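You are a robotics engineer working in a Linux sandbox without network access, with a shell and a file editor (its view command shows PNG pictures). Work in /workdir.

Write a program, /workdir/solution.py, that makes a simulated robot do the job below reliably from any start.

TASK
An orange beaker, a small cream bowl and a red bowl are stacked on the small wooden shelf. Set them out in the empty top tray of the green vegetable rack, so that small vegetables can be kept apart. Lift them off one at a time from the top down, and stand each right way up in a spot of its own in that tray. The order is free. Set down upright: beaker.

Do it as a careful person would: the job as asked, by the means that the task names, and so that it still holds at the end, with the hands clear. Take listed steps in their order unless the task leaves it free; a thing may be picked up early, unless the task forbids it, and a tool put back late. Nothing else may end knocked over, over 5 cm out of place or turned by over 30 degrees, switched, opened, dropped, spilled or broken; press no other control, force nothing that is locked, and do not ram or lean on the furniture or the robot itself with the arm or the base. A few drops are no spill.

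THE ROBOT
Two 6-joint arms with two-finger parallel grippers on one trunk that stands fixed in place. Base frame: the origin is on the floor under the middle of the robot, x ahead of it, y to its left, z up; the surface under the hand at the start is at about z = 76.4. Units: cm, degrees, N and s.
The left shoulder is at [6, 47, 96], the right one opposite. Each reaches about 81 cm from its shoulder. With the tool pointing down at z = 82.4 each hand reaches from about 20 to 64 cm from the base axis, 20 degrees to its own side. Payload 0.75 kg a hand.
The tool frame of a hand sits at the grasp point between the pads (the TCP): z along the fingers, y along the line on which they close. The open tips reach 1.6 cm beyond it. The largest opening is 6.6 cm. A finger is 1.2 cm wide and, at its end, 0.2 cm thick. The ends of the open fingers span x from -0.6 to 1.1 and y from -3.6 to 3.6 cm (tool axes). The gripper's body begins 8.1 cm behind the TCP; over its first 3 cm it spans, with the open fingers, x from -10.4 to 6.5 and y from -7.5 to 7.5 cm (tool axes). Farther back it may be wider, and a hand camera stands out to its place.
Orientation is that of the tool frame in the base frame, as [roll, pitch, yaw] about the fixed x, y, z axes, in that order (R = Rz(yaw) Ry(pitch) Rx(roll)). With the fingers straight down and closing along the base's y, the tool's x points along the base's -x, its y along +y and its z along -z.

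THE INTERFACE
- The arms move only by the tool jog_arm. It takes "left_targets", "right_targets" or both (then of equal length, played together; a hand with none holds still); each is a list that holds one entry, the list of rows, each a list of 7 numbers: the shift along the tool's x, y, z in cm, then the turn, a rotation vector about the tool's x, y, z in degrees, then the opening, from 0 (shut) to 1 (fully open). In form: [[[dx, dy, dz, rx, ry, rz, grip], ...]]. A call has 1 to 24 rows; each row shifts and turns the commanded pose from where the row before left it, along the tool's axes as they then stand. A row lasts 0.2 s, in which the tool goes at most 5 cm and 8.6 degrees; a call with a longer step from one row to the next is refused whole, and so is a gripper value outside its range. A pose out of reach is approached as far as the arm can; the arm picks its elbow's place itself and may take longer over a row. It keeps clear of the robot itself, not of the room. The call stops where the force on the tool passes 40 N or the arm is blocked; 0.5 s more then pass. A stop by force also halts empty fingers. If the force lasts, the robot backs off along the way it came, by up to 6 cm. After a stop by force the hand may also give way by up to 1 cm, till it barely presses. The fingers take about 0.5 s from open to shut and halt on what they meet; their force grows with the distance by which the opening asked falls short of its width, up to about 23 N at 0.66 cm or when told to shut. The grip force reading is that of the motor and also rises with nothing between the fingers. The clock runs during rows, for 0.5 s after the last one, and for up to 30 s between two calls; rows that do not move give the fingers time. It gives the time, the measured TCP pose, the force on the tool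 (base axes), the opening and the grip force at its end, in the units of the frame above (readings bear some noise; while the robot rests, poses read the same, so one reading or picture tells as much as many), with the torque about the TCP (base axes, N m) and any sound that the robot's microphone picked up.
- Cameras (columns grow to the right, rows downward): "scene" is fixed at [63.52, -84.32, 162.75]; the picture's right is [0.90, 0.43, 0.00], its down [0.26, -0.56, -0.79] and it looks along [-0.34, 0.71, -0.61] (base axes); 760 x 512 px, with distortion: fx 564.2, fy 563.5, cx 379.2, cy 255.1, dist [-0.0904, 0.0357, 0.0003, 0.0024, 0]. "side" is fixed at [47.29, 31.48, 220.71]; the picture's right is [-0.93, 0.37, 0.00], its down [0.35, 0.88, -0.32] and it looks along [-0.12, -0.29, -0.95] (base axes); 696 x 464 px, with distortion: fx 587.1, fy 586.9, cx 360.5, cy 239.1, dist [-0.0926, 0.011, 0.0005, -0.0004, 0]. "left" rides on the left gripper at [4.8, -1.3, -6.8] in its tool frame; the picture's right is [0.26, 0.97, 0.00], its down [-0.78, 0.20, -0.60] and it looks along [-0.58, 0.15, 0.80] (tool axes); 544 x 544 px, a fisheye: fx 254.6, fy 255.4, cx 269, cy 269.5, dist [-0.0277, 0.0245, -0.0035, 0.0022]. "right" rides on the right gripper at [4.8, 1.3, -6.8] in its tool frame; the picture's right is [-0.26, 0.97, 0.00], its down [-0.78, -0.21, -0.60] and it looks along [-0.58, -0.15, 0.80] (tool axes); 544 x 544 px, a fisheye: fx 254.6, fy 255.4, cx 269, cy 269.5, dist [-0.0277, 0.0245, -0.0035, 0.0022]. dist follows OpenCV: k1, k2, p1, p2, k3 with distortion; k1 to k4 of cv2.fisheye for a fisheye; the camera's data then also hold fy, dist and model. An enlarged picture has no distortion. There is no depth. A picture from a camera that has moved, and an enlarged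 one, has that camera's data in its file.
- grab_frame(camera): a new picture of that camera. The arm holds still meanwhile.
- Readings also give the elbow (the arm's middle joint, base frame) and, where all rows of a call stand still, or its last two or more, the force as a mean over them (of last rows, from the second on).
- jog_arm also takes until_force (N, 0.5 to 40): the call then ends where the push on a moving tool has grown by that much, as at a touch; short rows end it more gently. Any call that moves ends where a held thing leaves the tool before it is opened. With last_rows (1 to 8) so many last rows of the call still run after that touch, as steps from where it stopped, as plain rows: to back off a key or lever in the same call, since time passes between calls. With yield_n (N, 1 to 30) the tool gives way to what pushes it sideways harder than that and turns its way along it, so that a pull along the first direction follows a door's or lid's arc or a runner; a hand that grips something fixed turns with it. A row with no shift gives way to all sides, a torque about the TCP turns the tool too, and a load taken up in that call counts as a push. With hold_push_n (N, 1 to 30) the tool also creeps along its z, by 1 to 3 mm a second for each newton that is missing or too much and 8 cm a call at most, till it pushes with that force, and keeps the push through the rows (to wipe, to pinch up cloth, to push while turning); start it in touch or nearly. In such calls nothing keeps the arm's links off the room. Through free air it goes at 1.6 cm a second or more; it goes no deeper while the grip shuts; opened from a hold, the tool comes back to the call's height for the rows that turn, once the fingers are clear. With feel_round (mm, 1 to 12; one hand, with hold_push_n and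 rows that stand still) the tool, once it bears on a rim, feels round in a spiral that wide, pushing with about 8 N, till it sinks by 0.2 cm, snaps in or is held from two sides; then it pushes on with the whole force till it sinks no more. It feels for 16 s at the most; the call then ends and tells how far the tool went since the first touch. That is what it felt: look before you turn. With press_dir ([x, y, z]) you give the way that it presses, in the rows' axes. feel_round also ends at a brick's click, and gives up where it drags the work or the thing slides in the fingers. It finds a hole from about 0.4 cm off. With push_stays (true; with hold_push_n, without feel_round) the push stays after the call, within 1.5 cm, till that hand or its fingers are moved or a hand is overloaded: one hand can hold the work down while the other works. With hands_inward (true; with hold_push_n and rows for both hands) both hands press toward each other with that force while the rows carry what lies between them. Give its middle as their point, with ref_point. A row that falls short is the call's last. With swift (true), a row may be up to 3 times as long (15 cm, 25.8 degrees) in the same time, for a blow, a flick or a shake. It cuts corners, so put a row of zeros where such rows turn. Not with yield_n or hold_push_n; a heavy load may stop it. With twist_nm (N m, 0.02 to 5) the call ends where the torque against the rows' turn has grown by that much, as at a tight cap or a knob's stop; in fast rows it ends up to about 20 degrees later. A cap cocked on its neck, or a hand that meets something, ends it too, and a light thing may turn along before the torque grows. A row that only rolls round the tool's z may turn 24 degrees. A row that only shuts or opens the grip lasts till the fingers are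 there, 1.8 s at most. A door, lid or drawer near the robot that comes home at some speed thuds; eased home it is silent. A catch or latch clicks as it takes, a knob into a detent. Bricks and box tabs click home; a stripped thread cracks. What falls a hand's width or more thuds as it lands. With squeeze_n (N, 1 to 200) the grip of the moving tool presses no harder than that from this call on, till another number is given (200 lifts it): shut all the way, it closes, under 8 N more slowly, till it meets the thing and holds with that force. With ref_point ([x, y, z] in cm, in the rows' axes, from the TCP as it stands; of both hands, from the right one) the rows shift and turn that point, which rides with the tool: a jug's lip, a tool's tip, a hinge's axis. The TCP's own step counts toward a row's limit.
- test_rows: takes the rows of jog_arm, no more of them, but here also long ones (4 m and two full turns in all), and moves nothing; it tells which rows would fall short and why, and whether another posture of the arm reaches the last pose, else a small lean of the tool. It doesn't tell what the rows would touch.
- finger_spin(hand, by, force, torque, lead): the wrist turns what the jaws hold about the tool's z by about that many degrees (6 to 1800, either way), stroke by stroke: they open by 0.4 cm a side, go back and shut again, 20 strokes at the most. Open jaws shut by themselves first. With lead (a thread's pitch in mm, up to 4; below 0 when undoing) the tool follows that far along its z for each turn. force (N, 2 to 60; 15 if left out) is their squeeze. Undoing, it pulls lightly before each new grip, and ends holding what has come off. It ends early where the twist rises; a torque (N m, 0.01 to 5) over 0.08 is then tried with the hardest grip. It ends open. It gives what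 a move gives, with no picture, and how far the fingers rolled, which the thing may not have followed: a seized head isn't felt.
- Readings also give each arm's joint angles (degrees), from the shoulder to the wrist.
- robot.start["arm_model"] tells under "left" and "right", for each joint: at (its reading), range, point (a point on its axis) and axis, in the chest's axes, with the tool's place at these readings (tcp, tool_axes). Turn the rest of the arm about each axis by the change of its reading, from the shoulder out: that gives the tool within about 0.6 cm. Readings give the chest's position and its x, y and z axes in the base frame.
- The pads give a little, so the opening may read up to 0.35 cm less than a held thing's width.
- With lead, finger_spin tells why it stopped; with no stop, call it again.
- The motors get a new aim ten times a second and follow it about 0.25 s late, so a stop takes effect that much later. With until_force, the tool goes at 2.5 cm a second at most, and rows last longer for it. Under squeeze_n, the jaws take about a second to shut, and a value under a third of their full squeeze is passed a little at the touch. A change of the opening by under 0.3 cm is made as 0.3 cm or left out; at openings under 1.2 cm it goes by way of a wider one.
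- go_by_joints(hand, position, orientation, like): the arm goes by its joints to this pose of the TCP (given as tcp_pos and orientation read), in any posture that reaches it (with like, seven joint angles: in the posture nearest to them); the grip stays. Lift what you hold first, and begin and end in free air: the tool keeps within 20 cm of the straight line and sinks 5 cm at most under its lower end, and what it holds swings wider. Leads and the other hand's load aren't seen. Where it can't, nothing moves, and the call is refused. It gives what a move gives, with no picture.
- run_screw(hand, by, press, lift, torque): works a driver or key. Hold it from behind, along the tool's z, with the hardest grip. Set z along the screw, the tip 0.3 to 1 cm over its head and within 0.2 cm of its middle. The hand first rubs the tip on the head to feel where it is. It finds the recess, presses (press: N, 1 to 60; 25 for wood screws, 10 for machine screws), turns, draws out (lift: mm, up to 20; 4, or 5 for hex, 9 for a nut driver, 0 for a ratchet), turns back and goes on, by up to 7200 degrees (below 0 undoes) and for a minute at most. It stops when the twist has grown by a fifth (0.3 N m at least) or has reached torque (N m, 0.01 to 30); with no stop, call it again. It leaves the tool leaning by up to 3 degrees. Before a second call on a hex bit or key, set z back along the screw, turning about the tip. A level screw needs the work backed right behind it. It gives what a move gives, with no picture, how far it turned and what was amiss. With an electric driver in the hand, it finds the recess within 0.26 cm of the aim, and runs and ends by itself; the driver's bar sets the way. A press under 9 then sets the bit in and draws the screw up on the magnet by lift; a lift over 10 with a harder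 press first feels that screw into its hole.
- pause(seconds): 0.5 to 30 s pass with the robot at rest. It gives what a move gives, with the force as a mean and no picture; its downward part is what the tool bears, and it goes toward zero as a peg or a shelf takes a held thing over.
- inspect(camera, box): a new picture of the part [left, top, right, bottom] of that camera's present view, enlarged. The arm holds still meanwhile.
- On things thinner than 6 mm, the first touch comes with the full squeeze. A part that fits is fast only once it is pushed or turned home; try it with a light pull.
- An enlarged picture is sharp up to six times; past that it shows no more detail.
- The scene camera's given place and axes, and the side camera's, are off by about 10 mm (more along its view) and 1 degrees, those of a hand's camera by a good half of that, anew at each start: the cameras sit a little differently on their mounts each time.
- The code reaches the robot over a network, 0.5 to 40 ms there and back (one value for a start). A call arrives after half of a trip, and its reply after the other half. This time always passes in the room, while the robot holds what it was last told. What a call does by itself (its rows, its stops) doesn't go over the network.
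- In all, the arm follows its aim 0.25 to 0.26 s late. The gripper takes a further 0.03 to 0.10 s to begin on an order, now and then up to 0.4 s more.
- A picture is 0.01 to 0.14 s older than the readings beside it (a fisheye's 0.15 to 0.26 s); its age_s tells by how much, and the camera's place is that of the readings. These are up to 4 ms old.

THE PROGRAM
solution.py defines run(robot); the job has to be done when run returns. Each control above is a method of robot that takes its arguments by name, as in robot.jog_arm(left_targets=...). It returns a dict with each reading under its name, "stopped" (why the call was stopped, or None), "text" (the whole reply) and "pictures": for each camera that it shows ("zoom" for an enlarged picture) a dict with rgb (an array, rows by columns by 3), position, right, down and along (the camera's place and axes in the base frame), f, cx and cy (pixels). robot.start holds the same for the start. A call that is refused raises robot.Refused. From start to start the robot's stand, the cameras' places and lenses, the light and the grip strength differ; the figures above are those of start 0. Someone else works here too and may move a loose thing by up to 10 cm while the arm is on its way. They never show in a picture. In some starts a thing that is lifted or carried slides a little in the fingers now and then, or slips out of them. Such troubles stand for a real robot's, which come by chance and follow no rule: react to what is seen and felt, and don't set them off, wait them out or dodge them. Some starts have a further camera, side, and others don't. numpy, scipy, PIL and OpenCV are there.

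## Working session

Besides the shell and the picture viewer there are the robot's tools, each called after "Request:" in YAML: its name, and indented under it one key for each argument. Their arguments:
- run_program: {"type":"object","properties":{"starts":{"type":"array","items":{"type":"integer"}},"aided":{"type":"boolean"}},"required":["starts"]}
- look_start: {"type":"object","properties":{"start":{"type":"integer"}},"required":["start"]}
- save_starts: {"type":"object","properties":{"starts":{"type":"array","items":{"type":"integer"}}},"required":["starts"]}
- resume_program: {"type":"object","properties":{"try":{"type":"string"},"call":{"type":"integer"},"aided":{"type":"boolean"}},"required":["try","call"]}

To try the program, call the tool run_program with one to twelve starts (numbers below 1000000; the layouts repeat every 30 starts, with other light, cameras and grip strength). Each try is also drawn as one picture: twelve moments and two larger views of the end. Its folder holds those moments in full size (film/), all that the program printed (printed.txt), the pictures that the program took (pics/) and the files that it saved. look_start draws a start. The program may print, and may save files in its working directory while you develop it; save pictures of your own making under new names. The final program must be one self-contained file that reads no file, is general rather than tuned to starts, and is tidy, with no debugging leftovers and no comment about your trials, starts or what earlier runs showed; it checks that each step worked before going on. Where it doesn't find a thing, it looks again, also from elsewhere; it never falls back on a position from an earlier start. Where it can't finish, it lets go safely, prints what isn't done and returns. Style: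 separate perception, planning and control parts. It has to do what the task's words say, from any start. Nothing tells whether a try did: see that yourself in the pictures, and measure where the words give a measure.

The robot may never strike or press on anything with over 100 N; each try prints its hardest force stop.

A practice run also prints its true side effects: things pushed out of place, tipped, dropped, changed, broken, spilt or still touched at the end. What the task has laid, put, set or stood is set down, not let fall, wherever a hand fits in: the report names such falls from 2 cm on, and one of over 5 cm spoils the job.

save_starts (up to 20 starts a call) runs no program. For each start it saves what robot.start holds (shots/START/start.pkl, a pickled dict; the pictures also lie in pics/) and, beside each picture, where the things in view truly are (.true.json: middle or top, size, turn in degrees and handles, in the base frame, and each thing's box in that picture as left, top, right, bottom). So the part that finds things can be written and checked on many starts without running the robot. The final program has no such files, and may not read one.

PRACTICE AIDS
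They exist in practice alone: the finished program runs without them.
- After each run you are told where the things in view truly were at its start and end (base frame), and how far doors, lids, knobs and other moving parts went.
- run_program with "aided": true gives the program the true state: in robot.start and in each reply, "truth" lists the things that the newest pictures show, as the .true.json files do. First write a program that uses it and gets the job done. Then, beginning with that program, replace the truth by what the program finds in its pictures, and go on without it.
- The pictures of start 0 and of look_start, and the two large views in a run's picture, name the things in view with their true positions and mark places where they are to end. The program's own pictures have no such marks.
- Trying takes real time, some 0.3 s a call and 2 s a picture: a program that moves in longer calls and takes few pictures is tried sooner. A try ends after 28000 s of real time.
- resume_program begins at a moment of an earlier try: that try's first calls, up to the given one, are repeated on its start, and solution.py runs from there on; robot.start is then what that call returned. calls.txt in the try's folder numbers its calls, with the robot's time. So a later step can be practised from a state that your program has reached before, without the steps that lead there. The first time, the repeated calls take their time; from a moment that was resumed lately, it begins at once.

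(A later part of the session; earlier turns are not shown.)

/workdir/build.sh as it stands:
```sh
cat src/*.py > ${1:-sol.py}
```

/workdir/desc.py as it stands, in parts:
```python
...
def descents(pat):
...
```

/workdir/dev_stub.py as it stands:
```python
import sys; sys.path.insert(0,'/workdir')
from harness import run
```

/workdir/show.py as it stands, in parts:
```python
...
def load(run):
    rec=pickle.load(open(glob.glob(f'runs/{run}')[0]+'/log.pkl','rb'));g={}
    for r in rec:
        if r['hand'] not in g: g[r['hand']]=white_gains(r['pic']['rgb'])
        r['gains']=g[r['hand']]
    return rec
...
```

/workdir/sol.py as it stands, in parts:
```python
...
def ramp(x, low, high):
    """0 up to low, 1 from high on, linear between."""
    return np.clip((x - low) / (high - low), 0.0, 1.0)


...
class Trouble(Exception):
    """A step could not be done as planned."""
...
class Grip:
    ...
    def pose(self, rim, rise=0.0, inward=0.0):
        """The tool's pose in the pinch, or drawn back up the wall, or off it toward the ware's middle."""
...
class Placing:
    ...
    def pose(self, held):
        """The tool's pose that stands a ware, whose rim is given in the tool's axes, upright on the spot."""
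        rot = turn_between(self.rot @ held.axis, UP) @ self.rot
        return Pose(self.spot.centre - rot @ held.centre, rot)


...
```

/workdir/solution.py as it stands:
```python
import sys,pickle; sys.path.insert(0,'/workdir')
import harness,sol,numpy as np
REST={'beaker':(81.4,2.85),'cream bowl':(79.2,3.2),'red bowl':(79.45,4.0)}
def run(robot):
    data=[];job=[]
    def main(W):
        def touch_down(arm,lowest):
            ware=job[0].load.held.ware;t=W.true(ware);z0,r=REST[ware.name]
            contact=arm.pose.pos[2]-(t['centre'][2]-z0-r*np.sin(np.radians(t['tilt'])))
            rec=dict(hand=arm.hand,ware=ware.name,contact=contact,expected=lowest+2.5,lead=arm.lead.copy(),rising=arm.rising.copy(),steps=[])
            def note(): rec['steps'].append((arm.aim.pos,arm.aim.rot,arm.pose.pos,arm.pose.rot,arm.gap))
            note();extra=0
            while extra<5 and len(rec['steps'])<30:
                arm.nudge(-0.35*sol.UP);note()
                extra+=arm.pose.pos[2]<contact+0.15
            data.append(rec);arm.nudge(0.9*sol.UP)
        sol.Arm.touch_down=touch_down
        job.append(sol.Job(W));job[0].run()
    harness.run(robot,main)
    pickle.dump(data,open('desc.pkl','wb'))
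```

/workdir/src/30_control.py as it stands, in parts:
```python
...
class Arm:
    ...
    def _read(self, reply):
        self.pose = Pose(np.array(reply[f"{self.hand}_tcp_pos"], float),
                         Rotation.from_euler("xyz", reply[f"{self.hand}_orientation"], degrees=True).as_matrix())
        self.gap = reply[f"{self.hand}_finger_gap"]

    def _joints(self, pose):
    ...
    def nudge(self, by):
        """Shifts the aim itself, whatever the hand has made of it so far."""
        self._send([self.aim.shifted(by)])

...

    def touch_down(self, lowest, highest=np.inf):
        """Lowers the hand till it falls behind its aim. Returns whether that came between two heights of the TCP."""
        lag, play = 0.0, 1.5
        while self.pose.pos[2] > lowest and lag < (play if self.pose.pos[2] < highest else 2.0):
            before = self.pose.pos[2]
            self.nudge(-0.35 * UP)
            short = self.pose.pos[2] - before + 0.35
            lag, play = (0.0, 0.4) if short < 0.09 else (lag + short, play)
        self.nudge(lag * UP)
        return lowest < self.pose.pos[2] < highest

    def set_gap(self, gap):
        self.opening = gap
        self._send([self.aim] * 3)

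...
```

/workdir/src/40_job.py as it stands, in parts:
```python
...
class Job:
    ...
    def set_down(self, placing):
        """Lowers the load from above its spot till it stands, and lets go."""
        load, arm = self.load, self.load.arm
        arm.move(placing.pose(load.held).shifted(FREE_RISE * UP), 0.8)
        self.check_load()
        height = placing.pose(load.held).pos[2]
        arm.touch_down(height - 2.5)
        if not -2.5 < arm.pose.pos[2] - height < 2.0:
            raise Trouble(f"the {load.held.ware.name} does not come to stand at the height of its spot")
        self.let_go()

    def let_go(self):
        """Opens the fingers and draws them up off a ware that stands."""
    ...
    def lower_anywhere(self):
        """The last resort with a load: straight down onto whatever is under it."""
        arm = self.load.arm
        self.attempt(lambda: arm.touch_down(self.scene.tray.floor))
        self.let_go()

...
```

```bash
cd /workdir && cat > desc3.py <<'EOF'
from desc import descents
import numpy as np
np.set_printoptions(precision=1,suppress=True,linewidth=200)
S=list(descents('019*'))
free={'left':[],'right':[]};after={'left':[[] for _ in range(6)],'right':[[] for _ in range(6)]}
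for run,h,w,z,F,G in S+list(descents('01[45]*')):
    z=z[1:-1];F=F[:-1]
    free[h]+=list(F[z>0.35])
    if run.startswith('019'):
        k=np.argmax(z<0.15)
        for i,f in enumerate(F[k:k+6]): after[h][i].append(f)
for h in free:
    print(h,'free',np.percentile(free[h],[0,10,50,90,99,100]))
    for i in range(5): print('  after',i,np.percentile(after[h][i],[0,10,50,90,100]))
def rule(z,F,exp,top,allow,thr,fmax):
    lag=0
    for k in range(1,len(z)):
        lag=max(0,lag+0.35-allow-(z[k-1]-z[k]))
        if lag>thr and (z[k]<exp+top or F[k-1]>fmax): return k
    return len(z)-1
from desc2 import D
for args in [(0.7,0.1,0.3,9),(0.7,0.12,0.25,9),(0.5,0.1,0.25,8),(0.5,0.1,0.15,8),(0.5,0.15,0.15,8),(0.4,0.1,0.2,7.5),(0.7,0.15,0.2,8)]:
  for bias in (0,0.7,-0.7):
    R=[]
    for (run,h,w,z,F,G),d in zip(S,D):
        z=z[:-1];k=rule(z,F,d['expected']-d['contact']+bias,*args);R.append((z[k],F[k-1],k==len(z)-1))
    R=np.array(R);print(args,bias,'height',np.percentile(R[:,0],[0,10,50,90,100]),'F',np.percentile(R[:,1],[0,50,90,100]),'ran out',R[:,2].sum())
EOF
python3 desc3.py
```

```text
left free [-4.9  0.   4.   5.6  6.5  6.8]
  after 0 [ 2.2  3.5  4.7  7.3 10.5]
  after 1 [ 3.7  4.4  6.9 11.3 15.9]
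  after 2 [ 5.9  6.6  8.9 14.1 16.3]
  after 3 [ 6.8  7.9 11.  14.3 16.6]
  after 4 [ 8.2  9.6 12.1 18.6 19.9]
right free [-4.   3.5  5.8  7.   7.7  8.5]
  after 0 [ 4.1  4.9  6.8 11.3 14. ]
  after 1 [ 6.3  7.6 11.9 17.4 20.5]
  after 2 [ 8.7  9.7 17.5 21.9 24.5]
  after 3 [12.3 12.9 22.2 26.9 31. ]
  after 4 [16.3 17.8 23.8 30.8 32.3]
(0.7, 0.1, 0.3, 9) 0 height [-0.6 -0.4 -0.2 -0.   0.3] F [ 3.6 13.2 21.7 24.6] ran out 4.0
(0.7, 0.1, 0.3, 9) 0.7 height [-0.6 -0.4 -0.2 -0.   1.1] F [ 2.9 13.2 21.7 24.6] ran out 4.0
(0.7, 0.1, 0.3, 9) -0.7 height [-0.6 -0.4 -0.2 -0.   0. ] F [ 5.9 13.2 21.7 24.6] ran out 4.0
(0.7, 0.12, 0.25, 9) 0 height [-0.6 -0.4 -0.2 -0.   0.3] F [ 4.8 13.2 21.2 24.6] ran out 4.0
(0.7, 0.12, 0.25, 9) 0.7 height [-0.6 -0.4 -0.2 -0.   1.1] F [ 2.9 13.2 21.2 24.6] ran out 4.0
(0.7, 0.12, 0.25, 9) -0.7 height [-0.6 -0.4 -0.2 -0.   0. ] F [ 7.1 13.2 21.2 24.6] ran out 4.0
(0.5, 0.1, 0.25, 8) 0 height [-0.6 -0.4 -0.1 -0.   0.5] F [ 3.6 12.4 21.1 23.2] ran out 1.0
(0.5, 0.1, 0.25, 8) 0.7 height [-0.6 -0.4 -0.1 -0.   0.8] F [ 3.4 12.4 21.1 23.2] ran out 1.0
(0.5, 0.1, 0.25, 8) -0.7 height [-0.6 -0.4 -0.2 -0.   0. ] F [ 5.9 12.6 21.1 23.2] ran out 3.0
(0.5, 0.1, 0.15, 8) 0 height [-0.6 -0.4 -0.1  0.   0.5] F [ 3.6 10.4 18.6 22.5] ran out 0.0
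(0.5, 0.1, 0.15, 8) 0.7 height [-0.6 -0.4 -0.1  0.5  1.2] F [ 3.4  9.  17.2 22.5] ran out 0.0
(0.5, 0.1, 0.15, 8) -0.7 height [-0.6 -0.4 -0.2  0.   0. ] F [ 3.7 12.1 18.6 22.5] ran out 1.0
(0.5, 0.15, 0.15, 8) 0 height [-0.6 -0.4 -0.1  0.   0.5] F [ 4.  12.2 20.4 22.5] ran out 2.0
(0.5, 0.15, 0.15, 8) 0.7 height [-0.6 -0.4 -0.1  0.   0.8] F [ 3.4 12.2 20.4 22.5] ran out 2.0
(0.5, 0.15, 0.15, 8) -0.7 height [-0.6 -0.4 -0.2 -0.   0. ] F [ 4.8 12.4 20.4 22.5] ran out 4.0
(0.4, 0.1, 0.2, 7.5) 0 height [-0.6 -0.4 -0.1  0.   0.5] F [ 4.  11.8 20.  22.5] ran out 0.0
(0.4, 0.1, 0.2, 7.5) 0.7 height [-0.6 -0.4 -0.1  0.   0.7] F [ 3.6 11.8 20.  22.5] ran out 0.0
(0.4, 0.1, 0.2, 7.5) -0.7 height [-0.6 -0.4 -0.2 -0.   0. ] F [ 4.8 12.1 20.  22.5] ran out 2.0
(0.7, 0.15, 0.2, 8) 0 height [-0.6 -0.5 -0.2 -0.   0.3] F [ 4.8 14.7 21.7 24.6] ran out 5.0
(0.7, 0.15, 0.2, 8) 0.7 height [-0.6 -0.4 -0.2 -0.   1.3] F [ 2.9 12.9 21.7 24.6] ran out 4.0
(0.7, 0.15, 0.2, 8) -0.7 height [-0.6 -0.5 -0.2 -0.   0. ] F [ 7.1 14.7 21.7 24.6] ran out 5.0
```

```bash
cd /workdir && python3 - <<'EOF'
s=open('src/30_control.py').read()
a=s.index("    def touch_down(");b=s.index("    def set_gap(")
s=s[:a]+'''    def touch_down(self, height):
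        """Lowers the hand step by step till its load bears. Returns how far above an expected height the TCP is then.

        Friction, too, makes the hand fall behind its aim, so well above that height only a firm push counts.
        """
        lag, above = 0.0, self.pose.pos[2] - height
        while above > -2.5:
            before = above
            self.nudge(-0.3 * UP)
            above = self.pose.pos[2] - height
            lag = max(0.0, lag + 0.2 - (before - above))
            if (lag > 0.2 and above < 0.5) or (lag > 0.05 and self.force[2] > 9.0 + 6.0 * ramp(above, 0.0, 2.0)):
                self.nudge(0.4 * UP)
                break
        return above

'''+s[b:]
s=s.replace('''        self.gap = reply[f"{self.hand}_finger_gap"]
''','''        self.gap, self.force = reply[f"{self.hand}_finger_gap"], reply[f"{self.hand}_ft_force"]
''')
open('src/30_control.py','w').write(s)
s=open('src/40_job.py').read()
old=s[s.index("        height = placing.pose(load.held).pos[2]\n"):s.index("        self.let_go()\n\n    def let_go")]
s=s.replace(old,'''        if not -2.5 < arm.touch_down(placing.pose(load.held).pos[2]) < 1.8:
            raise Trouble(f"the {load.held.ware.name} does not come to stand at the height of its spot")
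''')
s=s.replace("arm.touch_down(self.scene.tray.floor)","arm.touch_down(self.scene.tray.floor + self.load.held.ware.height)")
open('src/40_job.py','w').write(s)
EOF
cp dev_stub.py solution.py; sh build.sh; ls runs/01[1-4]*start{11,14,22}/film.png 2>/dev/null; python3 - <<'EOF'
import pickle,glob
d=pickle.load(open('/workdir/runs/019_start40/log.pkl','rb'))
for t in d[0]['truth'][:5]: print(t)
EOF
```

```text
runs/013_start11/film.png
runs/014_start14/film.png
runs/014_start22/film.png
{'name': 'beaker', 'centre': [39.0, 23.0, 92.9], 'size': [7.4, 7.2, 10.0], 'yaw': -90.0, 'tilt': 0, 'foot_top_z': [87.9, 97.9]}
{'name': 'top vegetable tray', 'top': [42.0, -21.0, 76.4], 'size': [52.0, 26.0], 'yaw': -90.0}
{'name': 'enamel bowl', 'centre': [39.0, 23.0, 90.0], 'size': [12.0, 11.7, 5.6], 'yaw': -90.0, 'tilt': 0, 'foot_top_z': [87.2, 92.8]}
{'name': 'enamel bowl', 'centre': [39.0, 23.0, 89.5], 'size': [15.0, 14.6, 6.1], 'yaw': -90.0, 'tilt': 0, 'foot_top_z': [86.5, 92.6]}
{'name': 'kitchen light switch', 'centre': [57.8, 20.0, 130.0], 'handles': [[57.3, 20.0, 130.3]], 'moves': 'turns', 'axis': [0.0, 1.0, 0.0], 'pivot': [59.0, 20.0, 129.5], 'now': 50.0, 'shut_open': [0.0, 50.0]}
```

```bash
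cd /workdir && for r in 013_start11 014_start14 014_start22; do echo == $r; grep -B9 -A0 -m1 "PRINT Trouble: .*\(held\|left the\|not in the hand\|slip\)" runs/$r/log.txt | grep -v "err\|grab" | sed 's/  */ /g' | cut -c1-220; done; grep -h "Trouble" runs/01[2-59]*/printed.txt | sed 's/beaker\|cream bowl\|red bowl/W/' | cut -c1-90 | sort | uniq -c
```

```text
== 013_start11
 #80 t92 left rows 4 p [34.74 16.6 92.64] gap 1.29 gf 0.1 F [ 1.9 -3.1 5.2] 
 RIM cream bowl [39.43 19.43 92.74] tilt 3.9 sup 0.97 ext 0.62 pinch [ 0.38 -0.42 0.02] [ 0. 0.18 -0.98] true [38.9 18. 90. ] tilt 1
 #82 t93 left rows 3 p [34.78 16.61 92.59] gap 0.23 gf 33.0 F [-0.8 -2.9 6.6] 
 RIM cream bowl [38.86 18.94 94.05] tilt 3.3 sup 0.76 ext 0.34 pinch [ 0.47 -0.79 -1.88] [ 0.1 0.25 -0.96] true [39. 18.1 90. ] tilt 1
 #84 t97 left rows 11 p [35.04 16.52 98.79] gap 0.0 gf 25.3 F [ 2.9 -3.5 2.1] stopped in row 11 (left hand): the held thing left the tool; the commanded pose is now the measured one
PRINT Trouble: stopped in row 11 (left hand): the held thing left the tool; the commanded pose is now the measured one
== 014_start14
 #14 t17 left rows 4 p [35.89 18.06 98.27] gap 2.23 gf 0.1 F [ 1.7 -3.4 7.3] 
 RIM beaker [39.35 18.53 98.36] tilt 3.8 sup 0.70 ext 0.46 pinch [ 0.4 -0.16 -0.03] [ 0.16 0.08 -0.98] true [39. 18. 92.9] tilt 0
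 #16 t19 left rows 3 p [35.91 18.1 98.24] gap 0.29 gf 32.3 F [ 1.6 -3.2 8.9] 
 RIM beaker [39.32 18.63 98.61] tilt 2.8 sup 0.85 ext 0.38 pinch [ 0.45 -0.17 -0.45] [ 0.25 0.12 -0.96] true [39. 18.1 92.9] tilt 0
 #18 t22 left rows 11 p [ 36. 18.17 102.53] gap 0.0 gf 24.1 F [0.5 1. 0.7] stopped in row 8 (left hand): the held thing left the tool; the commanded pose is now the measured one
PRINT Trouble: stopped in row 8 (left hand): the held thing left the tool; the commanded pose is now the measured one
== 014_start22
 #84 t96 left rows 4 p [34.5 14.92 93. ] gap 1.4 gf 0.1 F [ 1.7 -2.8 9. ] 
 RIM cream bowl [39.01 17.91 92.99] tilt 2.3 sup 0.98 ext 0.68 pinch [ 0.43 -0.53 0.07] [-0.17 0.2 -0.97] true [39. 18. 90.] tilt 0
 #86 t97 left rows 3 p [34.54 14.95 92.91] gap 0.24 gf 27.4 F [ 0. -1.5 7.6] 
 RIM cream bowl [39.17 18.28 93.04] tilt 1.8 sup 0.90 ext 0.47 pinch [ 0.45 -0.23 -0.07] [-0.16 0.21 -0.96] true [39.1 18.4 90. ] tilt 1
 #88 t100 left rows 12 p [ 34.61 14.96 100.33] gap 0.0 gf 21.6 F [-1.5 2.9 -2.9] stopped in row 11 (left hand): the held thing left the tool; the commanded pose is now the measured one
PRINT Trouble: stopped in row 11 (left hand): the held thing left the tool; the commanded pose is now the measured one
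      1 Trouble: stopped in row 1 (left hand): the force on the tool passed its limit at 40 N (the
      2 Trouble: stopped in row 11 (left hand): the held thing left the tool; the commanded pose i
      1 Trouble: stopped in row 8 (left hand): the held thing left the tool; the commanded pose is
      2 Trouble: the W does not come to stand at the height of its spot
      4 Trouble: the W does not meet the tray's floor
     11 Trouble: the W has been moved
      3 Trouble: the W is not in the hand
      1 Trouble: the W is not where it was
     12 Trouble: the right hand has no free way
```

```bash
cd /workdir && cat > rel.py <<'EOF'
# per release: true state before and after opening
import glob,re,sys,numpy as np
REST={'beaker':81.4,'cream':79.2,'red':79.45}
for f in sorted(glob.glob('runs/'+sys.argv[1]+'/log.txt')):
    L=[re.sub(r' +',' ',l).replace('[ ','[') for l in open(f) if not l.startswith('        err')]
    out=[]
    for i,l in enumerate(L):
        m=re.search(r'(\w+) rows 3 p .* gap 2\.[12]',l)
        if m and 'RIM' in L[i-1] and i>3 and ' rows 1 ' in L[i-3]:
            t=re.search(r'true \[(.*?)\] tilt (\d+)',L[i-1]);w=L[i-1].split()[1]
            F=float(re.search(r' F \[(.*?)\]',L[i-4]).group(1).split()[2])
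            out.append('%s-%s %+.1f/%s F%.0f'%(m.group(1)[0],w[:3],float(t.group(1).split()[2])-REST[w],t.group(2),F) if t else '?')
    print(f.split('/')[1],' | '.join(out))
EOF
```

```text
(no output)
```

Request:
run_program:
  starts: [11,14,22,41,42,43]
  aided: true

```text
start 11: the program ran to its end; ended at 310 s after 258 calls; force stops 0; side effects: none; picture: runs/020_start11/film.png
truly, at the start (base frame, cm): beaker middle [39.0, 18.0, 92.9], turned -90.0 degrees; top vegetable tray top [42.0, -26.0, 76.4], turned -90.0 degrees; enamel bowl middle [39.0, 18.0, 90.0], turned -90.0 degrees; enamel bowl middle [39.0, 18.0, 89.5], turned -90.0 degrees; meter key enter middle [53.6, 27.5, 125.4], slid to -0.0 (shut 0.0, open 0.3); kitchen light switch middle [57.8, 15.0, 130.0], turned to 50.0 degrees (shut 0.0, open 50.0); meter key nine middle [53.6, 27.5, 129.1], slid to -0.0 (shut 0.0, open 0.3); rechargeable lantern middle [42.0, 41.0, 111.8], turned -90.0 degrees; meter key zero middle [53.6, 31.0, 125.4], slid to -0.0 (shut 0.0, open 0.3); green lantern button middle [50.1, 25.5, 89.5], slid to -0.0 (shut 0.0, open 0.3); rechargeable lantern middle [54.5, 25.5, 96.4], turned -90.0 degrees; meter key six middle [53.6, 27.5, 132.8], slid to -0.0 (shut 0.0, open 0.3); meter key eight middle [53.6, 31.0, 129.1], slid to -0.0 (shut 0.0, open 0.3); meter key clear middle [53.6, 34.5, 125.4], slid to -0.0 (shut 0.0, open 0.3); meter key three middle [53.6, 27.5, 136.5], slid to -0.0 (shut 0.0, open 0.3); meter key five middle [53.6, 31.0, 132.8], slid to -0.0 (shut 0.0, open 0.3)
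truly, at the end (base frame, cm): beaker middle [44.3, -46.1, 81.4], turned -166.0 degrees; top vegetable tray top [42.0, -26.0, 76.4], turned -90.0 degrees; enamel bowl middle [42.3, -30.7, 79.2], turned 165.0 degrees; enamel bowl middle [41.5, -15.2, 79.4], turned -180.0 degrees; rechargeable lantern middle [42.0, 41.0, 111.8], turned -90.0 degrees; meter key enter middle [53.6, 27.5, 125.4], slid to -0.0 (shut 0.0, open 0.3); meter key zero middle [53.6, 31.0, 125.4], slid to -0.0 (shut 0.0, open 0.3); meter key clear middle [53.6, 34.5, 125.4], slid to -0.0 (shut 0.0, open 0.3); meter key nine middle [53.6, 27.5, 129.1], slid to -0.0 (shut 0.0, open 0.3); meter key eight middle [53.6, 31.0, 129.1], slid to -0.0 (shut 0.0, open 0.3); meter key seven middle [53.6, 34.5, 129.1], slid to -0.0 (shut 0.0, open 0.3); meter key six middle [53.6, 27.5, 132.8], slid to -0.0 (shut 0.0, open 0.3); meter key five middle [53.6, 31.0, 132.8], slid to -0.0 (shut 0.0, open 0.3); meter key four middle [53.6, 34.5, 132.8], slid to -0.0 (shut 0.0, open 0.3); meter key three middle [53.6, 27.5, 136.5], slid to -0.0 (shut 0.0, open 0.3); meter key two middle [53.6, 31.0, 136.5], slid to -0.0 (shut 0.0, open 0.3)
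truly, parts that move: meter key enter slides from 0 (shut) to 3 (open) mm: -0 at the start, -0 to -0 on the way, -0 at the end; kitchen light switch turns from 0 (shut) to 50 (open) degrees: 50 at the start, 50 to 50 on the way, 50 at the end; meter key nine slides from 0 (shut) to 3 (open) mm: -0 at the start, -0 to -0 on the way, -0 at the end; meter key zero slides from 0 (shut) to 3 (open) mm: -0 at the start, -0 to -0 on the way, -0 at the end; green lantern button slides from 0 (shut) to 3 (open) mm: -0 at the start, -0 to -0 on the way, -0 at the end; meter key six slides from 0 (shut) to 3 (open) mm: -0 at the start, -0 to -0 on the way, -0 at the end; meter key eight slides from 0 (shut) to 3 (open) mm: -0 at the start, -0 to -0 on the way, -0 at the end; meter key clear slides from 0 (shut) to 3 (open) mm: -0 at the start, -0 to -0 on the way, -0 at the end
Trouble: the cream bowl has been moved
Trouble: no hand can bring the red bowl to a free spot
Trouble: no hand can bring the red bowl to a free spot
Trouble: no hand can bring the red bowl to a free spot
Trouble: no hand can bring the red bowl to a free spot
Trouble: no hand can bring the red bowl to a free spot
Trouble: no hand can bring the red bowl to a free spot
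Trouble: no hand can bring the red bowl to a free spot
Trouble: the beaker has been moved
Done.

start 14: the program ran to its end; ended at 263 s after 238 calls; force stops 0; side effects: none; picture: runs/020_start14/film.png
truly, at the start (base frame, cm): beaker middle [39.0, 18.0, 92.9], turned -90.0 degrees; top vegetable tray top [42.0, -26.0, 76.4], turned -90.0 degrees; enamel bowl middle [39.0, 18.0, 90.0], turned -90.0 degrees; enamel bowl middle [39.0, 18.0, 89.5], turned -90.0 degrees; kitchen light switch middle [57.8, 15.0, 130.0], turned to 50.0 degrees (shut 0.0, open 50.0); meter key enter middle [53.6, 27.5, 125.4], slid to -0.0 (shut 0.0, open 0.3); meter key nine middle [53.6, 27.5, 129.1], slid to -0.0 (shut 0.0, open 0.3); orange lantern button middle [37.6, 41.0, 104.9], slid to -0.0 (shut 0.0, open 0.3); green lantern button middle [50.1, 25.5, 89.5], slid to -0.0 (shut 0.0, open 0.3); rechargeable lantern middle [42.0, 41.0, 111.8], turned -90.0 degrees; rechargeable lantern middle [54.5, 25.5, 96.4], turned -90.0 degrees; meter key six middle [53.6, 27.5, 132.8], slid to -0.0 (shut 0.0, open 0.3); meter key three middle [53.6, 27.5, 136.5], slid to -0.0 (shut 0.0, open 0.3); galley light switch middle [57.8, 15.0, 142.0], turned to 50.0 degrees (shut 0.0, open 50.0)
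truly, at the end (base frame, cm): beaker middle [43.2, -45.6, 81.4], turned -173.0 degrees; top vegetable tray top [42.0, -26.0, 76.4], turned -90.0 degrees; enamel bowl middle [42.5, -30.1, 79.2], turned 167.0 degrees; enamel bowl middle [44.1, -12.8, 79.4], turned 168.0 degrees; orange lantern button middle [37.6, 41.0, 104.9], slid to -0.0 (shut 0.0, open 0.3); rechargeable lantern middle [42.0, 41.0, 111.8], turned -90.0 degrees; meter key enter middle [53.6, 27.5, 125.4], slid to -0.0 (shut 0.0, open 0.3); meter key nine middle [53.6, 27.5, 129.1], slid to -0.0 (shut 0.0, open 0.3); meter key six middle [53.6, 27.5, 132.8], slid to -0.0 (shut 0.0, open 0.3); green lantern button middle [50.1, 25.5, 89.5], slid to -0.0 (shut 0.0, open 0.3); meter key three middle [53.6, 27.5, 136.5], slid to -0.0 (shut 0.0, open 0.3); rechargeable lantern middle [54.5, 25.5, 96.4], turned -90.0 degrees
truly, parts that move: kitchen light switch turns from 0 (shut) to 50 (open) degrees: 50 at the start, 50 to 50 on the way, 50 at the end; meter key enter slides from 0 (shut) to 3 (open) mm: -0 at the start, -0 to -0 on the way, -0 at the end; meter key nine slides from 0 (shut) to 3 (open) mm: -0 at the start, -0 to -0 on the way, -0 at the end; orange lantern button slides from 0 (shut) to 3 (open) mm: -0 at the start, -0 to -0 on the way, -0 at the end; green lantern button slides from 0 (shut) to 3 (open) mm: -0 at the start, -0 to -0 on the way, -0 at the end; meter key six slides from 0 (shut) to 3 (open) mm: -0 at the start, -0 to -0 on the way, -0 at the end; meter key three slides from 0 (shut) to 3 (open) mm: -0 at the start, -0 to -0 on the way, -0 at the end; galley light switch turns from 0 (shut) to 50 (open) degrees: 50 at the start, 50 to 50 on the way, 50 at the end
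Trouble: the beaker is not where it was
Trouble: the red bowl has been moved
Done.

start 22: the program ran to its end; ended at 240 s after 218 calls; force stops 0; side effects: none; picture: runs/020_start22/film.png
truly, at the start (base frame, cm): beaker middle [39.0, 18.0, 92.9], turned -90.0 degrees; top vegetable tray top [42.0, -26.0, 76.4], turned -90.0 degrees; enamel bowl middle [39.0, 18.0, 90.0], turned -90.0 degrees; enamel bowl middle [39.0, 18.0, 89.5], turned -90.0 degrees; meter key enter middle [53.6, 27.5, 125.4], slid to -0.0 (shut 0.0, open 0.3); kitchen light switch middle [57.8, 15.0, 130.0], turned to 50.0 degrees (shut 0.0, open 50.0); orange lantern button middle [37.6, 41.0, 104.9], slid to -0.0 (shut 0.0, open 0.3); meter key nine middle [53.6, 27.5, 129.1], slid to -0.0 (shut 0.0, open 0.3); rechargeable lantern middle [42.0, 41.0, 111.8], turned -90.0 degrees; green lantern button middle [50.1, 25.5, 89.5], slid to -0.0 (shut 0.0, open 0.3); rechargeable lantern middle [54.5, 25.5, 96.4], turned -90.0 degrees; meter key six middle [53.6, 27.5, 132.8], slid to -0.0 (shut 0.0, open 0.3); meter key three middle [53.6, 27.5, 136.5], slid to -0.0 (shut 0.0, open 0.3); meter key two middle [53.6, 31.0, 136.5], slid to -0.0 (shut 0.0, open 0.3); galley light switch middle [57.8, 15.0, 142.0], turned to 50.0 degrees (shut 0.0, open 50.0); meter key one middle [53.6, 34.5, 136.5], slid to -0.0 (shut 0.0, open 0.3)
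truly, at the end (base frame, cm): beaker middle [42.0, -45.5, 81.4], turned -143.0 degrees; top vegetable tray top [42.0, -26.0, 76.4], turned -90.0 degrees; enamel bowl middle [42.6, -31.1, 79.2], turned -169.0 degrees; enamel bowl middle [42.4, -12.1, 79.4], turned -132.0 degrees; orange lantern button middle [37.6, 41.0, 104.9], slid to -0.0 (shut 0.0, open 0.3); rechargeable lantern middle [42.0, 41.0, 111.8], turned -90.0 degrees; meter key enter middle [53.6, 27.5, 125.4], slid to -0.0 (shut 0.0, open 0.3); meter key nine middle [53.6, 27.5, 129.1], slid to -0.0 (shut 0.0, open 0.3); meter key six middle [53.6, 27.5, 132.8], slid to -0.0 (shut 0.0, open 0.3); meter key three middle [53.6, 27.5, 136.5], slid to -0.0 (shut 0.0, open 0.3); green lantern button middle [50.1, 25.5, 89.5], slid to -0.0 (shut 0.0, open 0.3); meter key two middle [53.6, 31.0, 136.5], slid to -0.0 (shut 0.0, open 0.3); meter key one middle [53.6, 34.5, 136.5], slid to -0.0 (shut 0.0, open 0.3); rechargeable lantern middle [54.5, 25.5, 96.4], turned -90.0 degrees
truly, parts that move: meter key enter slides from 0 (shut) to 3 (open) mm: -0 at the start, -0 to -0 on the way, -0 at the end; kitchen light switch turns from 0 (shut) to 50 (open) degrees: 50 at the start, 50 to 50 on the way, 50 at the end; orange lantern button slides from 0 (shut) to 3 (open) mm: -0 at the start, -0 to -0 on the way, -0 at the end; meter key nine slides from 0 (shut) to 3 (open) mm: -0 at the start, -0 to -0 on the way, -0 at the end; green lantern button slides from 0 (shut) to 3 (open) mm: -0 at the start, -0 to -0 on the way, -0 at the end; meter key six slides from 0 (shut) to 3 (open) mm: -0 at the start, -0 to -0 on the way, -0 at the end; meter key three slides from 0 (shut) to 3 (open) mm: -0 at the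 start, -0 to -0 on the way, -0 at the end; meter key two slides from 0 (shut) to 3 (open) mm: -0 at the start, -0 to -0 on the way, -0 at the end
Trouble: the beaker has been moved
Done.

start 41: the program ran to its end; ended at 252 s after 228 calls; force stops 0; side effects: none; picture: runs/020_start41/film.png
truly, at the start (base frame, cm): beaker middle [39.0, 18.0, 92.9], turned -90.0 degrees; top vegetable tray top [42.0, -26.0, 76.4], turned -90.0 degrees; enamel bowl middle [39.0, 18.0, 90.0], turned -90.0 degrees; enamel bowl middle [39.0, 18.0, 89.5], turned -90.0 degrees; meter key enter middle [53.6, 27.5, 125.4], slid to -0.0 (shut 0.0, open 0.3); kitchen light switch middle [57.8, 15.0, 130.0], turned to 50.0 degrees (shut 0.0, open 50.0); orange lantern button middle [37.6, 41.0, 104.9], slid to -0.0 (shut 0.0, open 0.3); meter key nine middle [53.6, 27.5, 129.1], slid to -0.0 (shut 0.0, open 0.3); rechargeable lantern middle [42.0, 41.0, 111.8], turned -90.0 degrees; meter key zero middle [53.6, 31.0, 125.4], slid to -0.0 (shut 0.0, open 0.3); rechargeable lantern middle [54.5, 25.5, 96.4], turned -90.0 degrees; meter key six middle [53.6, 27.5, 132.8], slid to -0.0 (shut 0.0, open 0.3); meter key eight middle [53.6, 31.0, 129.1], slid to -0.0 (shut 0.0, open 0.3); meter key clear middle [53.6, 34.5, 125.4], slid to -0.0 (shut 0.0, open 0.3); meter key five middle [53.6, 31.0, 132.8], slid to -0.0 (shut 0.0, open 0.3); meter key three middle [53.6, 27.5, 136.5], slid to -0.0 (shut 0.0, open 0.3)
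truly, at the end (base frame, cm): beaker middle [43.7, -45.8, 81.4], turned -165.0 degrees; top vegetable tray top [42.0, -26.0, 76.4], turned -90.0 degrees; enamel bowl middle [42.7, -30.2, 79.2], turned -64.0 degrees; enamel bowl middle [44.6, -14.0, 79.4], turned 167.0 degrees; orange lantern button middle [37.6, 41.0, 104.9], slid to -0.0 (shut 0.0, open 0.3); rechargeable lantern middle [42.0, 41.0, 111.8], turned -90.0 degrees; meter key enter middle [53.6, 27.5, 125.4], slid to -0.0 (shut 0.0, open 0.3); meter key zero middle [53.6, 31.0, 125.4], slid to -0.0 (shut 0.0, open 0.3); meter key clear middle [53.6, 34.5, 125.4], slid to -0.0 (shut 0.0, open 0.3); meter key nine middle [53.6, 27.5, 129.1], slid to -0.0 (shut 0.0, open 0.3); meter key eight middle [53.6, 31.0, 129.1], slid to -0.0 (shut 0.0, open 0.3); meter key seven middle [53.6, 34.5, 129.1], slid to -0.0 (shut 0.0, open 0.3); meter key six middle [53.6, 27.5, 132.8], slid to -0.0 (shut 0.0, open 0.3); meter key five middle [53.6, 31.0, 132.8], slid to -0.0 (shut 0.0, open 0.3); meter key four middle [53.6, 34.5, 132.8], slid to -0.0 (shut 0.0, open 0.3); meter key three middle [53.6, 27.5, 136.5], slid to -0.0 (shut 0.0, open 0.3)
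truly, parts that move: meter key enter slides from 0 (shut) to 3 (open) mm: -0 at the start, -0 to -0 on the way, -0 at the end; kitchen light switch turns from 0 (shut) to 50 (open) degrees: 50 at the start, 50 to 50 on the way, 50 at the end; orange lantern button slides from 0 (shut) to 3 (open) mm: -0 at the start, -0 to -0 on the way, -0 at the end; meter key nine slides from 0 (shut) to 3 (open) mm: -0 at the start, -0 to -0 on the way, -0 at the end; meter key zero slides from 0 (shut) to 3 (open) mm: -0 at the start, -0 to -0 on the way, -0 at the end; meter key six slides from 0 (shut) to 3 (open) mm: -0 at the start, -0 to -0 on the way, -0 at the end; meter key eight slides from 0 (shut) to 3 (open) mm: -0 at the start, -0 to -0 on the way, -0 at the end; meter key clear slides from 0 (shut) to 3 (open) mm: -0 at the start, -0 to -0 on the way, -0 at the end
Trouble: the cream bowl has been moved
Done.

start 42: the program ran to its end; ended at 188 s after 168 calls; force stops 0; side effects: none; picture: runs/020_start42/film.png
truly, at the start (base frame, cm): beaker middle [39.0, 13.0, 92.9], turned -90.0 degrees; top vegetable tray top [42.0, -31.0, 76.4], turned -90.0 degrees; enamel bowl middle [39.0, 13.0, 90.0], turned -90.0 degrees; enamel bowl middle [39.0, 13.0, 89.5], turned -90.0 degrees; orange lantern button middle [37.6, 36.0, 104.9], slid to -0.0 (shut 0.0, open 0.3); rechargeable lantern middle [42.0, 36.0, 111.8], turned -90.0 degrees; meter key enter middle [53.6, 22.5, 125.4], slid to -0.0 (shut 0.0, open 0.3); meter key nine middle [53.6, 22.5, 129.1], slid to -0.0 (shut 0.0, open 0.3); meter key zero middle [53.6, 26.0, 125.4], slid to -0.0 (shut 0.0, open 0.3); kitchen light switch middle [57.8, 10.0, 130.0], turned to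 50.0 degrees (shut 0.0, open 50.0); green lantern button middle [50.1, 20.5, 89.5], slid to -0.0 (shut 0.0, open 0.3); meter key eight middle [53.6, 26.0, 129.1], slid to -0.0 (shut 0.0, open 0.3); meter key six middle [53.6, 22.5, 132.8], slid to -0.0 (shut 0.0, open 0.3); rechargeable lantern middle [54.5, 20.5, 96.4], turned -90.0 degrees; meter key clear middle [53.6, 29.5, 125.4], slid to -0.0 (shut 0.0, open 0.3); meter key five middle [53.6, 26.0, 132.8], slid to -0.0 (shut 0.0, open 0.3)
truly, at the end (base frame, cm): beaker middle [42.6, -50.5, 81.4], turned 178.0 degrees; top vegetable tray top [42.0, -31.0, 76.4], turned -90.0 degrees; enamel bowl middle [44.1, -35.1, 79.2], turned 150.0 degrees; enamel bowl middle [42.0, -15.5, 79.4], turned -112.0 degrees; rechargeable lantern middle [42.0, 36.0, 111.8], turned -90.0 degrees; meter key zero middle [53.6, 26.0, 125.4], slid to -0.0 (shut 0.0, open 0.3); meter key clear middle [53.6, 29.5, 125.4], slid to -0.0 (shut 0.0, open 0.3); meter key enter middle [53.6, 22.5, 125.4], slid to -0.0 (shut 0.0, open 0.3); meter key eight middle [53.6, 26.0, 129.1], slid to -0.0 (shut 0.0, open 0.3); meter key seven middle [53.6, 29.5, 129.1], slid to -0.0 (shut 0.0, open 0.3); meter key nine middle [53.6, 22.5, 129.1], slid to -0.0 (shut 0.0, open 0.3); meter key five middle [53.6, 26.0, 132.8], slid to -0.0 (shut 0.0, open 0.3); meter key four middle [53.6, 29.5, 132.8], slid to -0.0 (shut 0.0, open 0.3); meter key six middle [53.6, 22.5, 132.8], slid to -0.0 (shut 0.0, open 0.3); meter key two middle [53.6, 26.0, 136.5], slid to -0.0 (shut 0.0, open 0.3); meter key one middle [53.6, 29.5, 136.5], slid to -0.0 (shut 0.0, open 0.3)
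truly, parts that move: orange lantern button slides from 0 (shut) to 3 (open) mm: -0 at the start, -0 to -0 on the way, -0 at the end; meter key enter slides from 0 (shut) to 3 (open) mm: -0 at the start, -0 to -0 on the way, -0 at the end; meter key nine slides from 0 (shut) to 3 (open) mm: -0 at the start, -0 to -0 on the way, -0 at the end; meter key zero slides from 0 (shut) to 3 (open) mm: -0 at the start, -0 to -0 on the way, -0 at the end; kitchen light switch turns from 0 (shut) to 50 (open) degrees: 50 at the start, 50 to 50 on the way, 50 at the end; green lantern button slides from 0 (shut) to 3 (open) mm: -0 at the start, -0 to -0 on the way, -0 at the end; meter key eight slides from 0 (shut) to 3 (open) mm: -0 at the start, -0 to -0 on the way, -0 at the end; meter key six slides from 0 (shut) to 3 (open) mm: -0 at the start, -0 to -0 on the way, -0 at the end
Done.

start 43: the program ran to its end; ended at 205 s after 191 calls; force stops 0; side effects: none; picture: runs/020_start43/film.png
truly, at the start (base frame, cm): beaker middle [39.0, 23.0, 92.9], turned -90.0 degrees; top vegetable tray top [42.0, -21.0, 76.4], turned -90.0 degrees; enamel bowl middle [39.0, 23.0, 90.0], turned -90.0 degrees; enamel bowl middle [39.0, 23.0, 89.5], turned -90.0 degrees; meter key enter middle [53.6, 32.5, 125.4], slid to -0.0 (shut 0.0, open 0.3); orange lantern button middle [37.6, 46.0, 104.9], slid to -0.0 (shut 0.0, open 0.3); rechargeable lantern middle [42.0, 46.0, 111.8], turned -90.0 degrees; meter key nine middle [53.6, 32.5, 129.1], slid to -0.0 (shut 0.0, open 0.3); kitchen light switch middle [57.8, 20.0, 130.0], turned to 50.0 degrees (shut 0.0, open 50.0); meter key zero middle [53.6, 36.0, 125.4], slid to -0.0 (shut 0.0, open 0.3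); green lantern button middle [50.1, 30.5, 89.5], slid to -0.0 (shut 0.0, open 0.3); rechargeable lantern middle [54.5, 30.5, 96.4], turned -90.0 degrees; meter key eight middle [53.6, 36.0, 129.1], slid to -0.0 (shut 0.0, open 0.3); meter key six middle [53.6, 32.5, 132.8], slid to -0.0 (shut 0.0, open 0.3); meter key clear middle [53.6, 39.5, 125.4], slid to -0.0 (shut 0.0, open 0.3); meter key five middle [53.6, 36.0, 132.8], slid to -0.0 (shut 0.0, open 0.3)
truly, at the end (base frame, cm): beaker middle [42.8, -40.4, 81.4], turned -128.0 degrees; top vegetable tray top [42.0, -21.0, 76.4], turned -90.0 degrees; enamel bowl middle [42.0, -25.1, 79.2], turned -125.0 degrees; enamel bowl middle [43.8, -6.5, 79.4], turned -133.0 degrees; rechargeable lantern middle [42.0, 46.0, 111.8], turned -90.0 degrees; meter key enter middle [53.6, 32.5, 125.4], slid to -0.0 (shut 0.0, open 0.3); meter key zero middle [53.6, 36.0, 125.4], slid to -0.0 (shut 0.0, open 0.3); meter key nine middle [53.6, 32.5, 129.1], slid to -0.0 (shut 0.0, open 0.3); meter key clear middle [53.6, 39.5, 125.4], slid to -0.0 (shut 0.0, open 0.3); meter key eight middle [53.6, 36.0, 129.1], slid to -0.0 (shut 0.0, open 0.3); meter key six middle [53.6, 32.5, 132.8], slid to -0.0 (shut 0.0, open 0.3); meter key seven middle [53.6, 39.5, 129.1], slid to -0.0 (shut 0.0, open 0.3); meter key five middle [53.6, 36.0, 132.8], slid to -0.0 (shut 0.0, open 0.3); green lantern button middle [50.1, 30.5, 89.5], slid to -0.0 (shut 0.0, open 0.3); meter key four middle [53.6, 39.5, 132.8], slid to -0.0 (shut 0.0, open 0.3); meter key three middle [53.6, 32.5, 136.5], slid to -0.0 (shut 0.0, open 0.3)
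truly, parts that move: meter key enter slides from 0 (shut) to 3 (open) mm: -0 at the start, -0 to -0 on the way, -0 at the end; orange lantern button slides from 0 (shut) to 3 (open) mm: -0 at the start, -0 to -0 on the way, -0 at the end; meter key nine slides from 0 (shut) to 3 (open) mm: -0 at the start, -0 to -0 on the way, -0 at the end; kitchen light switch turns from 0 (shut) to 50 (open) degrees: 50 at the start, 50 to 50 on the way, 50 at the end; meter key zero slides from 0 (shut) to 3 (open) mm: -0 at the start, -0 to -0 on the way, -0 at the end; green lantern button slides from 0 (shut) to 3 (open) mm: -0 at the start, -0 to -0 on the way, -0 at the end; meter key eight slides from 0 (shut) to 3 (open) mm: -0 at the start, -0 to -0 on the way, -0 at the end; meter key six slides from 0 (shut) to 3 (open) mm: -0 at the start, -0 to -0 on the way, -0 at the end
Done.
```

```bash
cd /workdir && python3 rel.py '020*'; grep -h "^PLAN\|^PUT\|^PRINT\|TRAY\|ext 1.00\|ext 0.9" runs/020_start11/log.txt | sed 's/  */ /g; s/pinch.*true/true/' | cut -c1-140 | head -64
```

```text
020_start11 l-bea +0.3/6 F10 | r-bea +0.1/2 F15 | l-cre +0.3/6 F9 | r-cre +0.1/2 F10 | l-red +0.2/4 F6
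020_start14 l-bea +0.2/4 F12 | r-bea +0.1/3 F12 | l-cre +0.1/3 F8 | r-cre +0.1/3 F13 | l-red +0.1/2 F5
020_start22 l-bea +0.1/1 F9 | r-bea +0.1/2 F10 | l-cre +0.1/2 F9 | r-cre +0.0/1 F17 | l-red +0.1/2 F7
020_start41 l-bea +0.2/6 F8 | r-bea +0.2/4 F21 | l-cre +0.4/8 F9 | r-cre +0.1/3 F10 | l-red +0.2/4 F5
020_start42 l-bea +0.2/6 F11 | r-bea +0.1/2 F14 | r-cre +0.1/3 F10 | r-red +0.0/1 F11
020_start43 l-bea +0.1/3 F11 | r-bea +0.2/4 F12 | l-cre +0.1/2 F9 | r-cre +0.1/1 F13 | l-red +0.0/2 F8
 TRAY [ 41.65 -26.44 76.62] 91.5 [-0.77 -0.82 0. ] 113.6
 RIM beaker [38.91 19.93 97.93] tilt 2.6 sup 0.98 ext 0.98 true [39. 18. 92.9] tilt 0
PLAN beaker Grip(hand='left', azimuth=225, lean=-10)
 TRAY [ 41.48 -26.52 76.58] 91.1 [-0.83 -0.87 0. ] 108.8
PUT (array([36.6 , -7.11, 86.58]), 0.63)
 TRAY [ 43.38 -26.39 75.77] 91.7 [-4.31 -1.17 0. ] 36.0
PLAN beaker Grip(hand='right', azimuth=180, lean=0)
 RIM beaker [37.65 -9.89 86.67] tilt 1.3 sup 1.00 ext 0.91 true [37.8 -9.6 81.4] tilt 0
PUT (array([ 43.96, -45.88, 85.77]), 0.98)
 TRAY [ 43.36 -26.59 75.61] 90.7 [-0.62 -1.14 0. ] 26.4
PLAN cream bowl Grip(hand='left', azimuth=210, lean=0)
 TRAY [ 41.73 -26.21 76.51] 90.9 [-0.49 -1.11 0. ] 103.2
 RIM beaker [ 44.41 -46.24 86.35] tilt 0.3 sup 1.00 ext 1.00 true [ 44.3 -46.1 81.4] tilt 0
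PUT (array([ 38.53, -12.76, 82.11]), 0.5)
 TRAY [ 41.24 -26.29 76.42] 90.2 [-1.59 -1.18 0. ] 24.0
PLAN cream bowl Grip(hand='right', azimuth=105, lean=0)
PRINT Trouble: the cream bowl has been moved
 TRAY [ 41.35 -26.72 76.61] 91.2 [-1.09 -0.66 0. ] 103.2
 RIM beaker [ 44.26 -46.47 86.51] tilt 1.2 sup 1.00 ext 1.00 true [ 44.3 -46.1 81.4] tilt 0
 RIM cream bowl [ 37.31 -23.33 82. ] tilt 0.4 sup 1.00 ext 1.00 true [ 37.9 -22.7 79.2] tilt 0
 RIM red bowl [39. 20.13 92.79] tilt 3.8 sup 0.91 ext 0.91 true [38.9 18. 89.5] tilt 0
PRINT Trouble: no hand can bring the red bowl to a free spot
 TRAY [ 41.39 -26.65 76.61] 91.1 [-1.05 -0.77 0. ] 104.8
 RIM beaker [ 44.31 -46.47 86.43] tilt 1.1 sup 1.00 ext 1.00 true [ 44.3 -46.1 81.4] tilt 0
 RIM cream bowl [ 37.35 -23.3 81.97] tilt 1.0 sup 1.00 ext 1.00 true [ 37.9 -22.7 79.2] tilt 0
 RIM red bowl [38.95 20.11 92.78] tilt 3.9 sup 0.90 ext 0.90 true [38.9 18. 89.5] tilt 0
PRINT Trouble: no hand can bring the red bowl to a free spot
 TRAY [ 41.45 -26.68 76.61] 91.1 [-1.05 -0.83 0. ] 106.4
 RIM beaker [ 44.34 -46.48 86.45] tilt 1.0 sup 1.00 ext 1.00 true [ 44.3 -46.1 81.4] tilt 0
 RIM cream bowl [ 37.39 -23.33 81.93] tilt 0.7 sup 1.00 ext 1.00 true [ 37.9 -22.7 79.2] tilt 0
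 RIM red bowl [38.94 20.12 92.74] tilt 4.1 sup 0.93 ext 0.93 true [38.9 18. 89.5] tilt 0
PRINT Trouble: no hand can bring the red bowl to a free spot
 TRAY [ 41.44 -26.77 76.56] 91.2 [-1.12 -0.83 0. ] 105.6
 RIM beaker [ 44.33 -46.55 86.41] tilt 1.1 sup 1.00 ext 1.00 true [ 44.3 -46.1 81.4] tilt 0
 RIM cream bowl [ 37.39 -23.37 81.9 ] tilt 1.3 sup 1.00 ext 1.00 true [ 37.9 -22.7 79.2] tilt 0
 RIM red bowl [38.93 20.13 92.78] tilt 4.3 sup 0.90 ext 0.90 true [38.9 18. 89.5] tilt 0
PRINT Trouble: no hand can bring the red bowl to a free spot
 TRAY [ 41.44 -26.73 76.59] 91.2 [-1.08 -0.78 0. ] 107.2
 RIM beaker [ 44.35 -46.56 86.38] tilt 1.4 sup 1.00 ext 1.00 true [ 44.3 -46.1 81.4] tilt 0
 RIM cream bowl [ 37.36 -23.34 81.92] tilt 0.7 sup 1.00 ext 1.00 true [ 37.9 -22.7 79.2] tilt 0
 RIM red bowl [38.94 20.12 92.79] tilt 4.1 sup 0.90 ext 0.90 true [38.9 18. 89.5] tilt 0
PRINT Trouble: no hand can bring the red bowl to a free spot
 TRAY [ 41.56 -26.66 76.6 ] 91.2 [-0.99 -0.95 0. ] 104.8
 RIM beaker [ 44.42 -46.5 86.43] tilt 0.8 sup 1.00 ext 1.00 true [ 44.3 -46.1 81.4] tilt 0
 RIM cream bowl [ 37.47 -23.31 81.95] tilt 0.6 sup 1.00 ext 1.00 true [ 37.9 -22.7 79.2] tilt 0
 RIM red bowl [38.93 20.11 92.78] tilt 4.2 sup 0.95 ext 0.95 true [38.9 18. 89.5] tilt 0
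PRINT Trouble: no hand can bring the red bowl to a free spot
 TRAY [ 41.44 -26.69 76.57] 91.1 [-1.01 -0.77 0. ] 104.8
 RIM beaker [ 44.31 -46.47 86.45] tilt 1.2 sup 1.00 ext 1.00 true [ 44.3 -46.1 81.4] tilt 0
 RIM cream bowl [ 37.36 -23.32 81.95] tilt 0.9 sup 1.00 ext 1.00 true [ 37.9 -22.7 79.2] tilt 0
 RIM red bowl [38.92 20.11 92.77] tilt 4.1 sup 0.95 ext 0.95 true [38.9 18. 89.5] tilt 0
PRINT Trouble: no hand can bring the red bowl to a free spot
 TRAY [ 41.34 -26.79 76.56] 91.3 [-1.11 -0.62 0. ] 108.0
 RIM beaker [ 44.26 -46.54 86.46] tilt 1.5 sup 1.00 ext 1.00 true [ 44.3 -46.1 81.4] tilt 0
 RIM cream bowl [ 37.3 -23.37 81.95] tilt 1.7 sup 1.00 ext 1.00 true [ 37.9 -22.7 79.2] tilt 0
 RIM red bowl [38.95 20.11 92.78] tilt 4.7 sup 0.93 ext 0.93 true [38.9 18. 89.5] tilt 0
PLAN cream bowl Grip(hand='right', azimuth=120, lean=0)
PUT (array([ 41.44, -31.29, 82.16]), 1.0)
 TRAY [ 41.26 -26.85 76.41] 91.1 [-0.11 -0.9 0. ] 11.2
PLAN beaker Grip(hand='right', azimuth=135, lean=10)
PRINT Trouble: the beaker has been moved
 TRAY [ 41.36 -26.56 76.6 ] 90.9 [-0.87 -0.77 0. ] 105.6
 RIM beaker [ 44.16 -46.33 86.51] tilt 0.9 sup 1.00 ext 1.00 true [ 44.3 -46.1 81.4] tilt 0
 RIM cream bowl [ 41.82 -31.06 82. ] tilt 1.4 sup 1.00 ext 1.00 true [ 42.3 -30.7 79.2] tilt 0
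```

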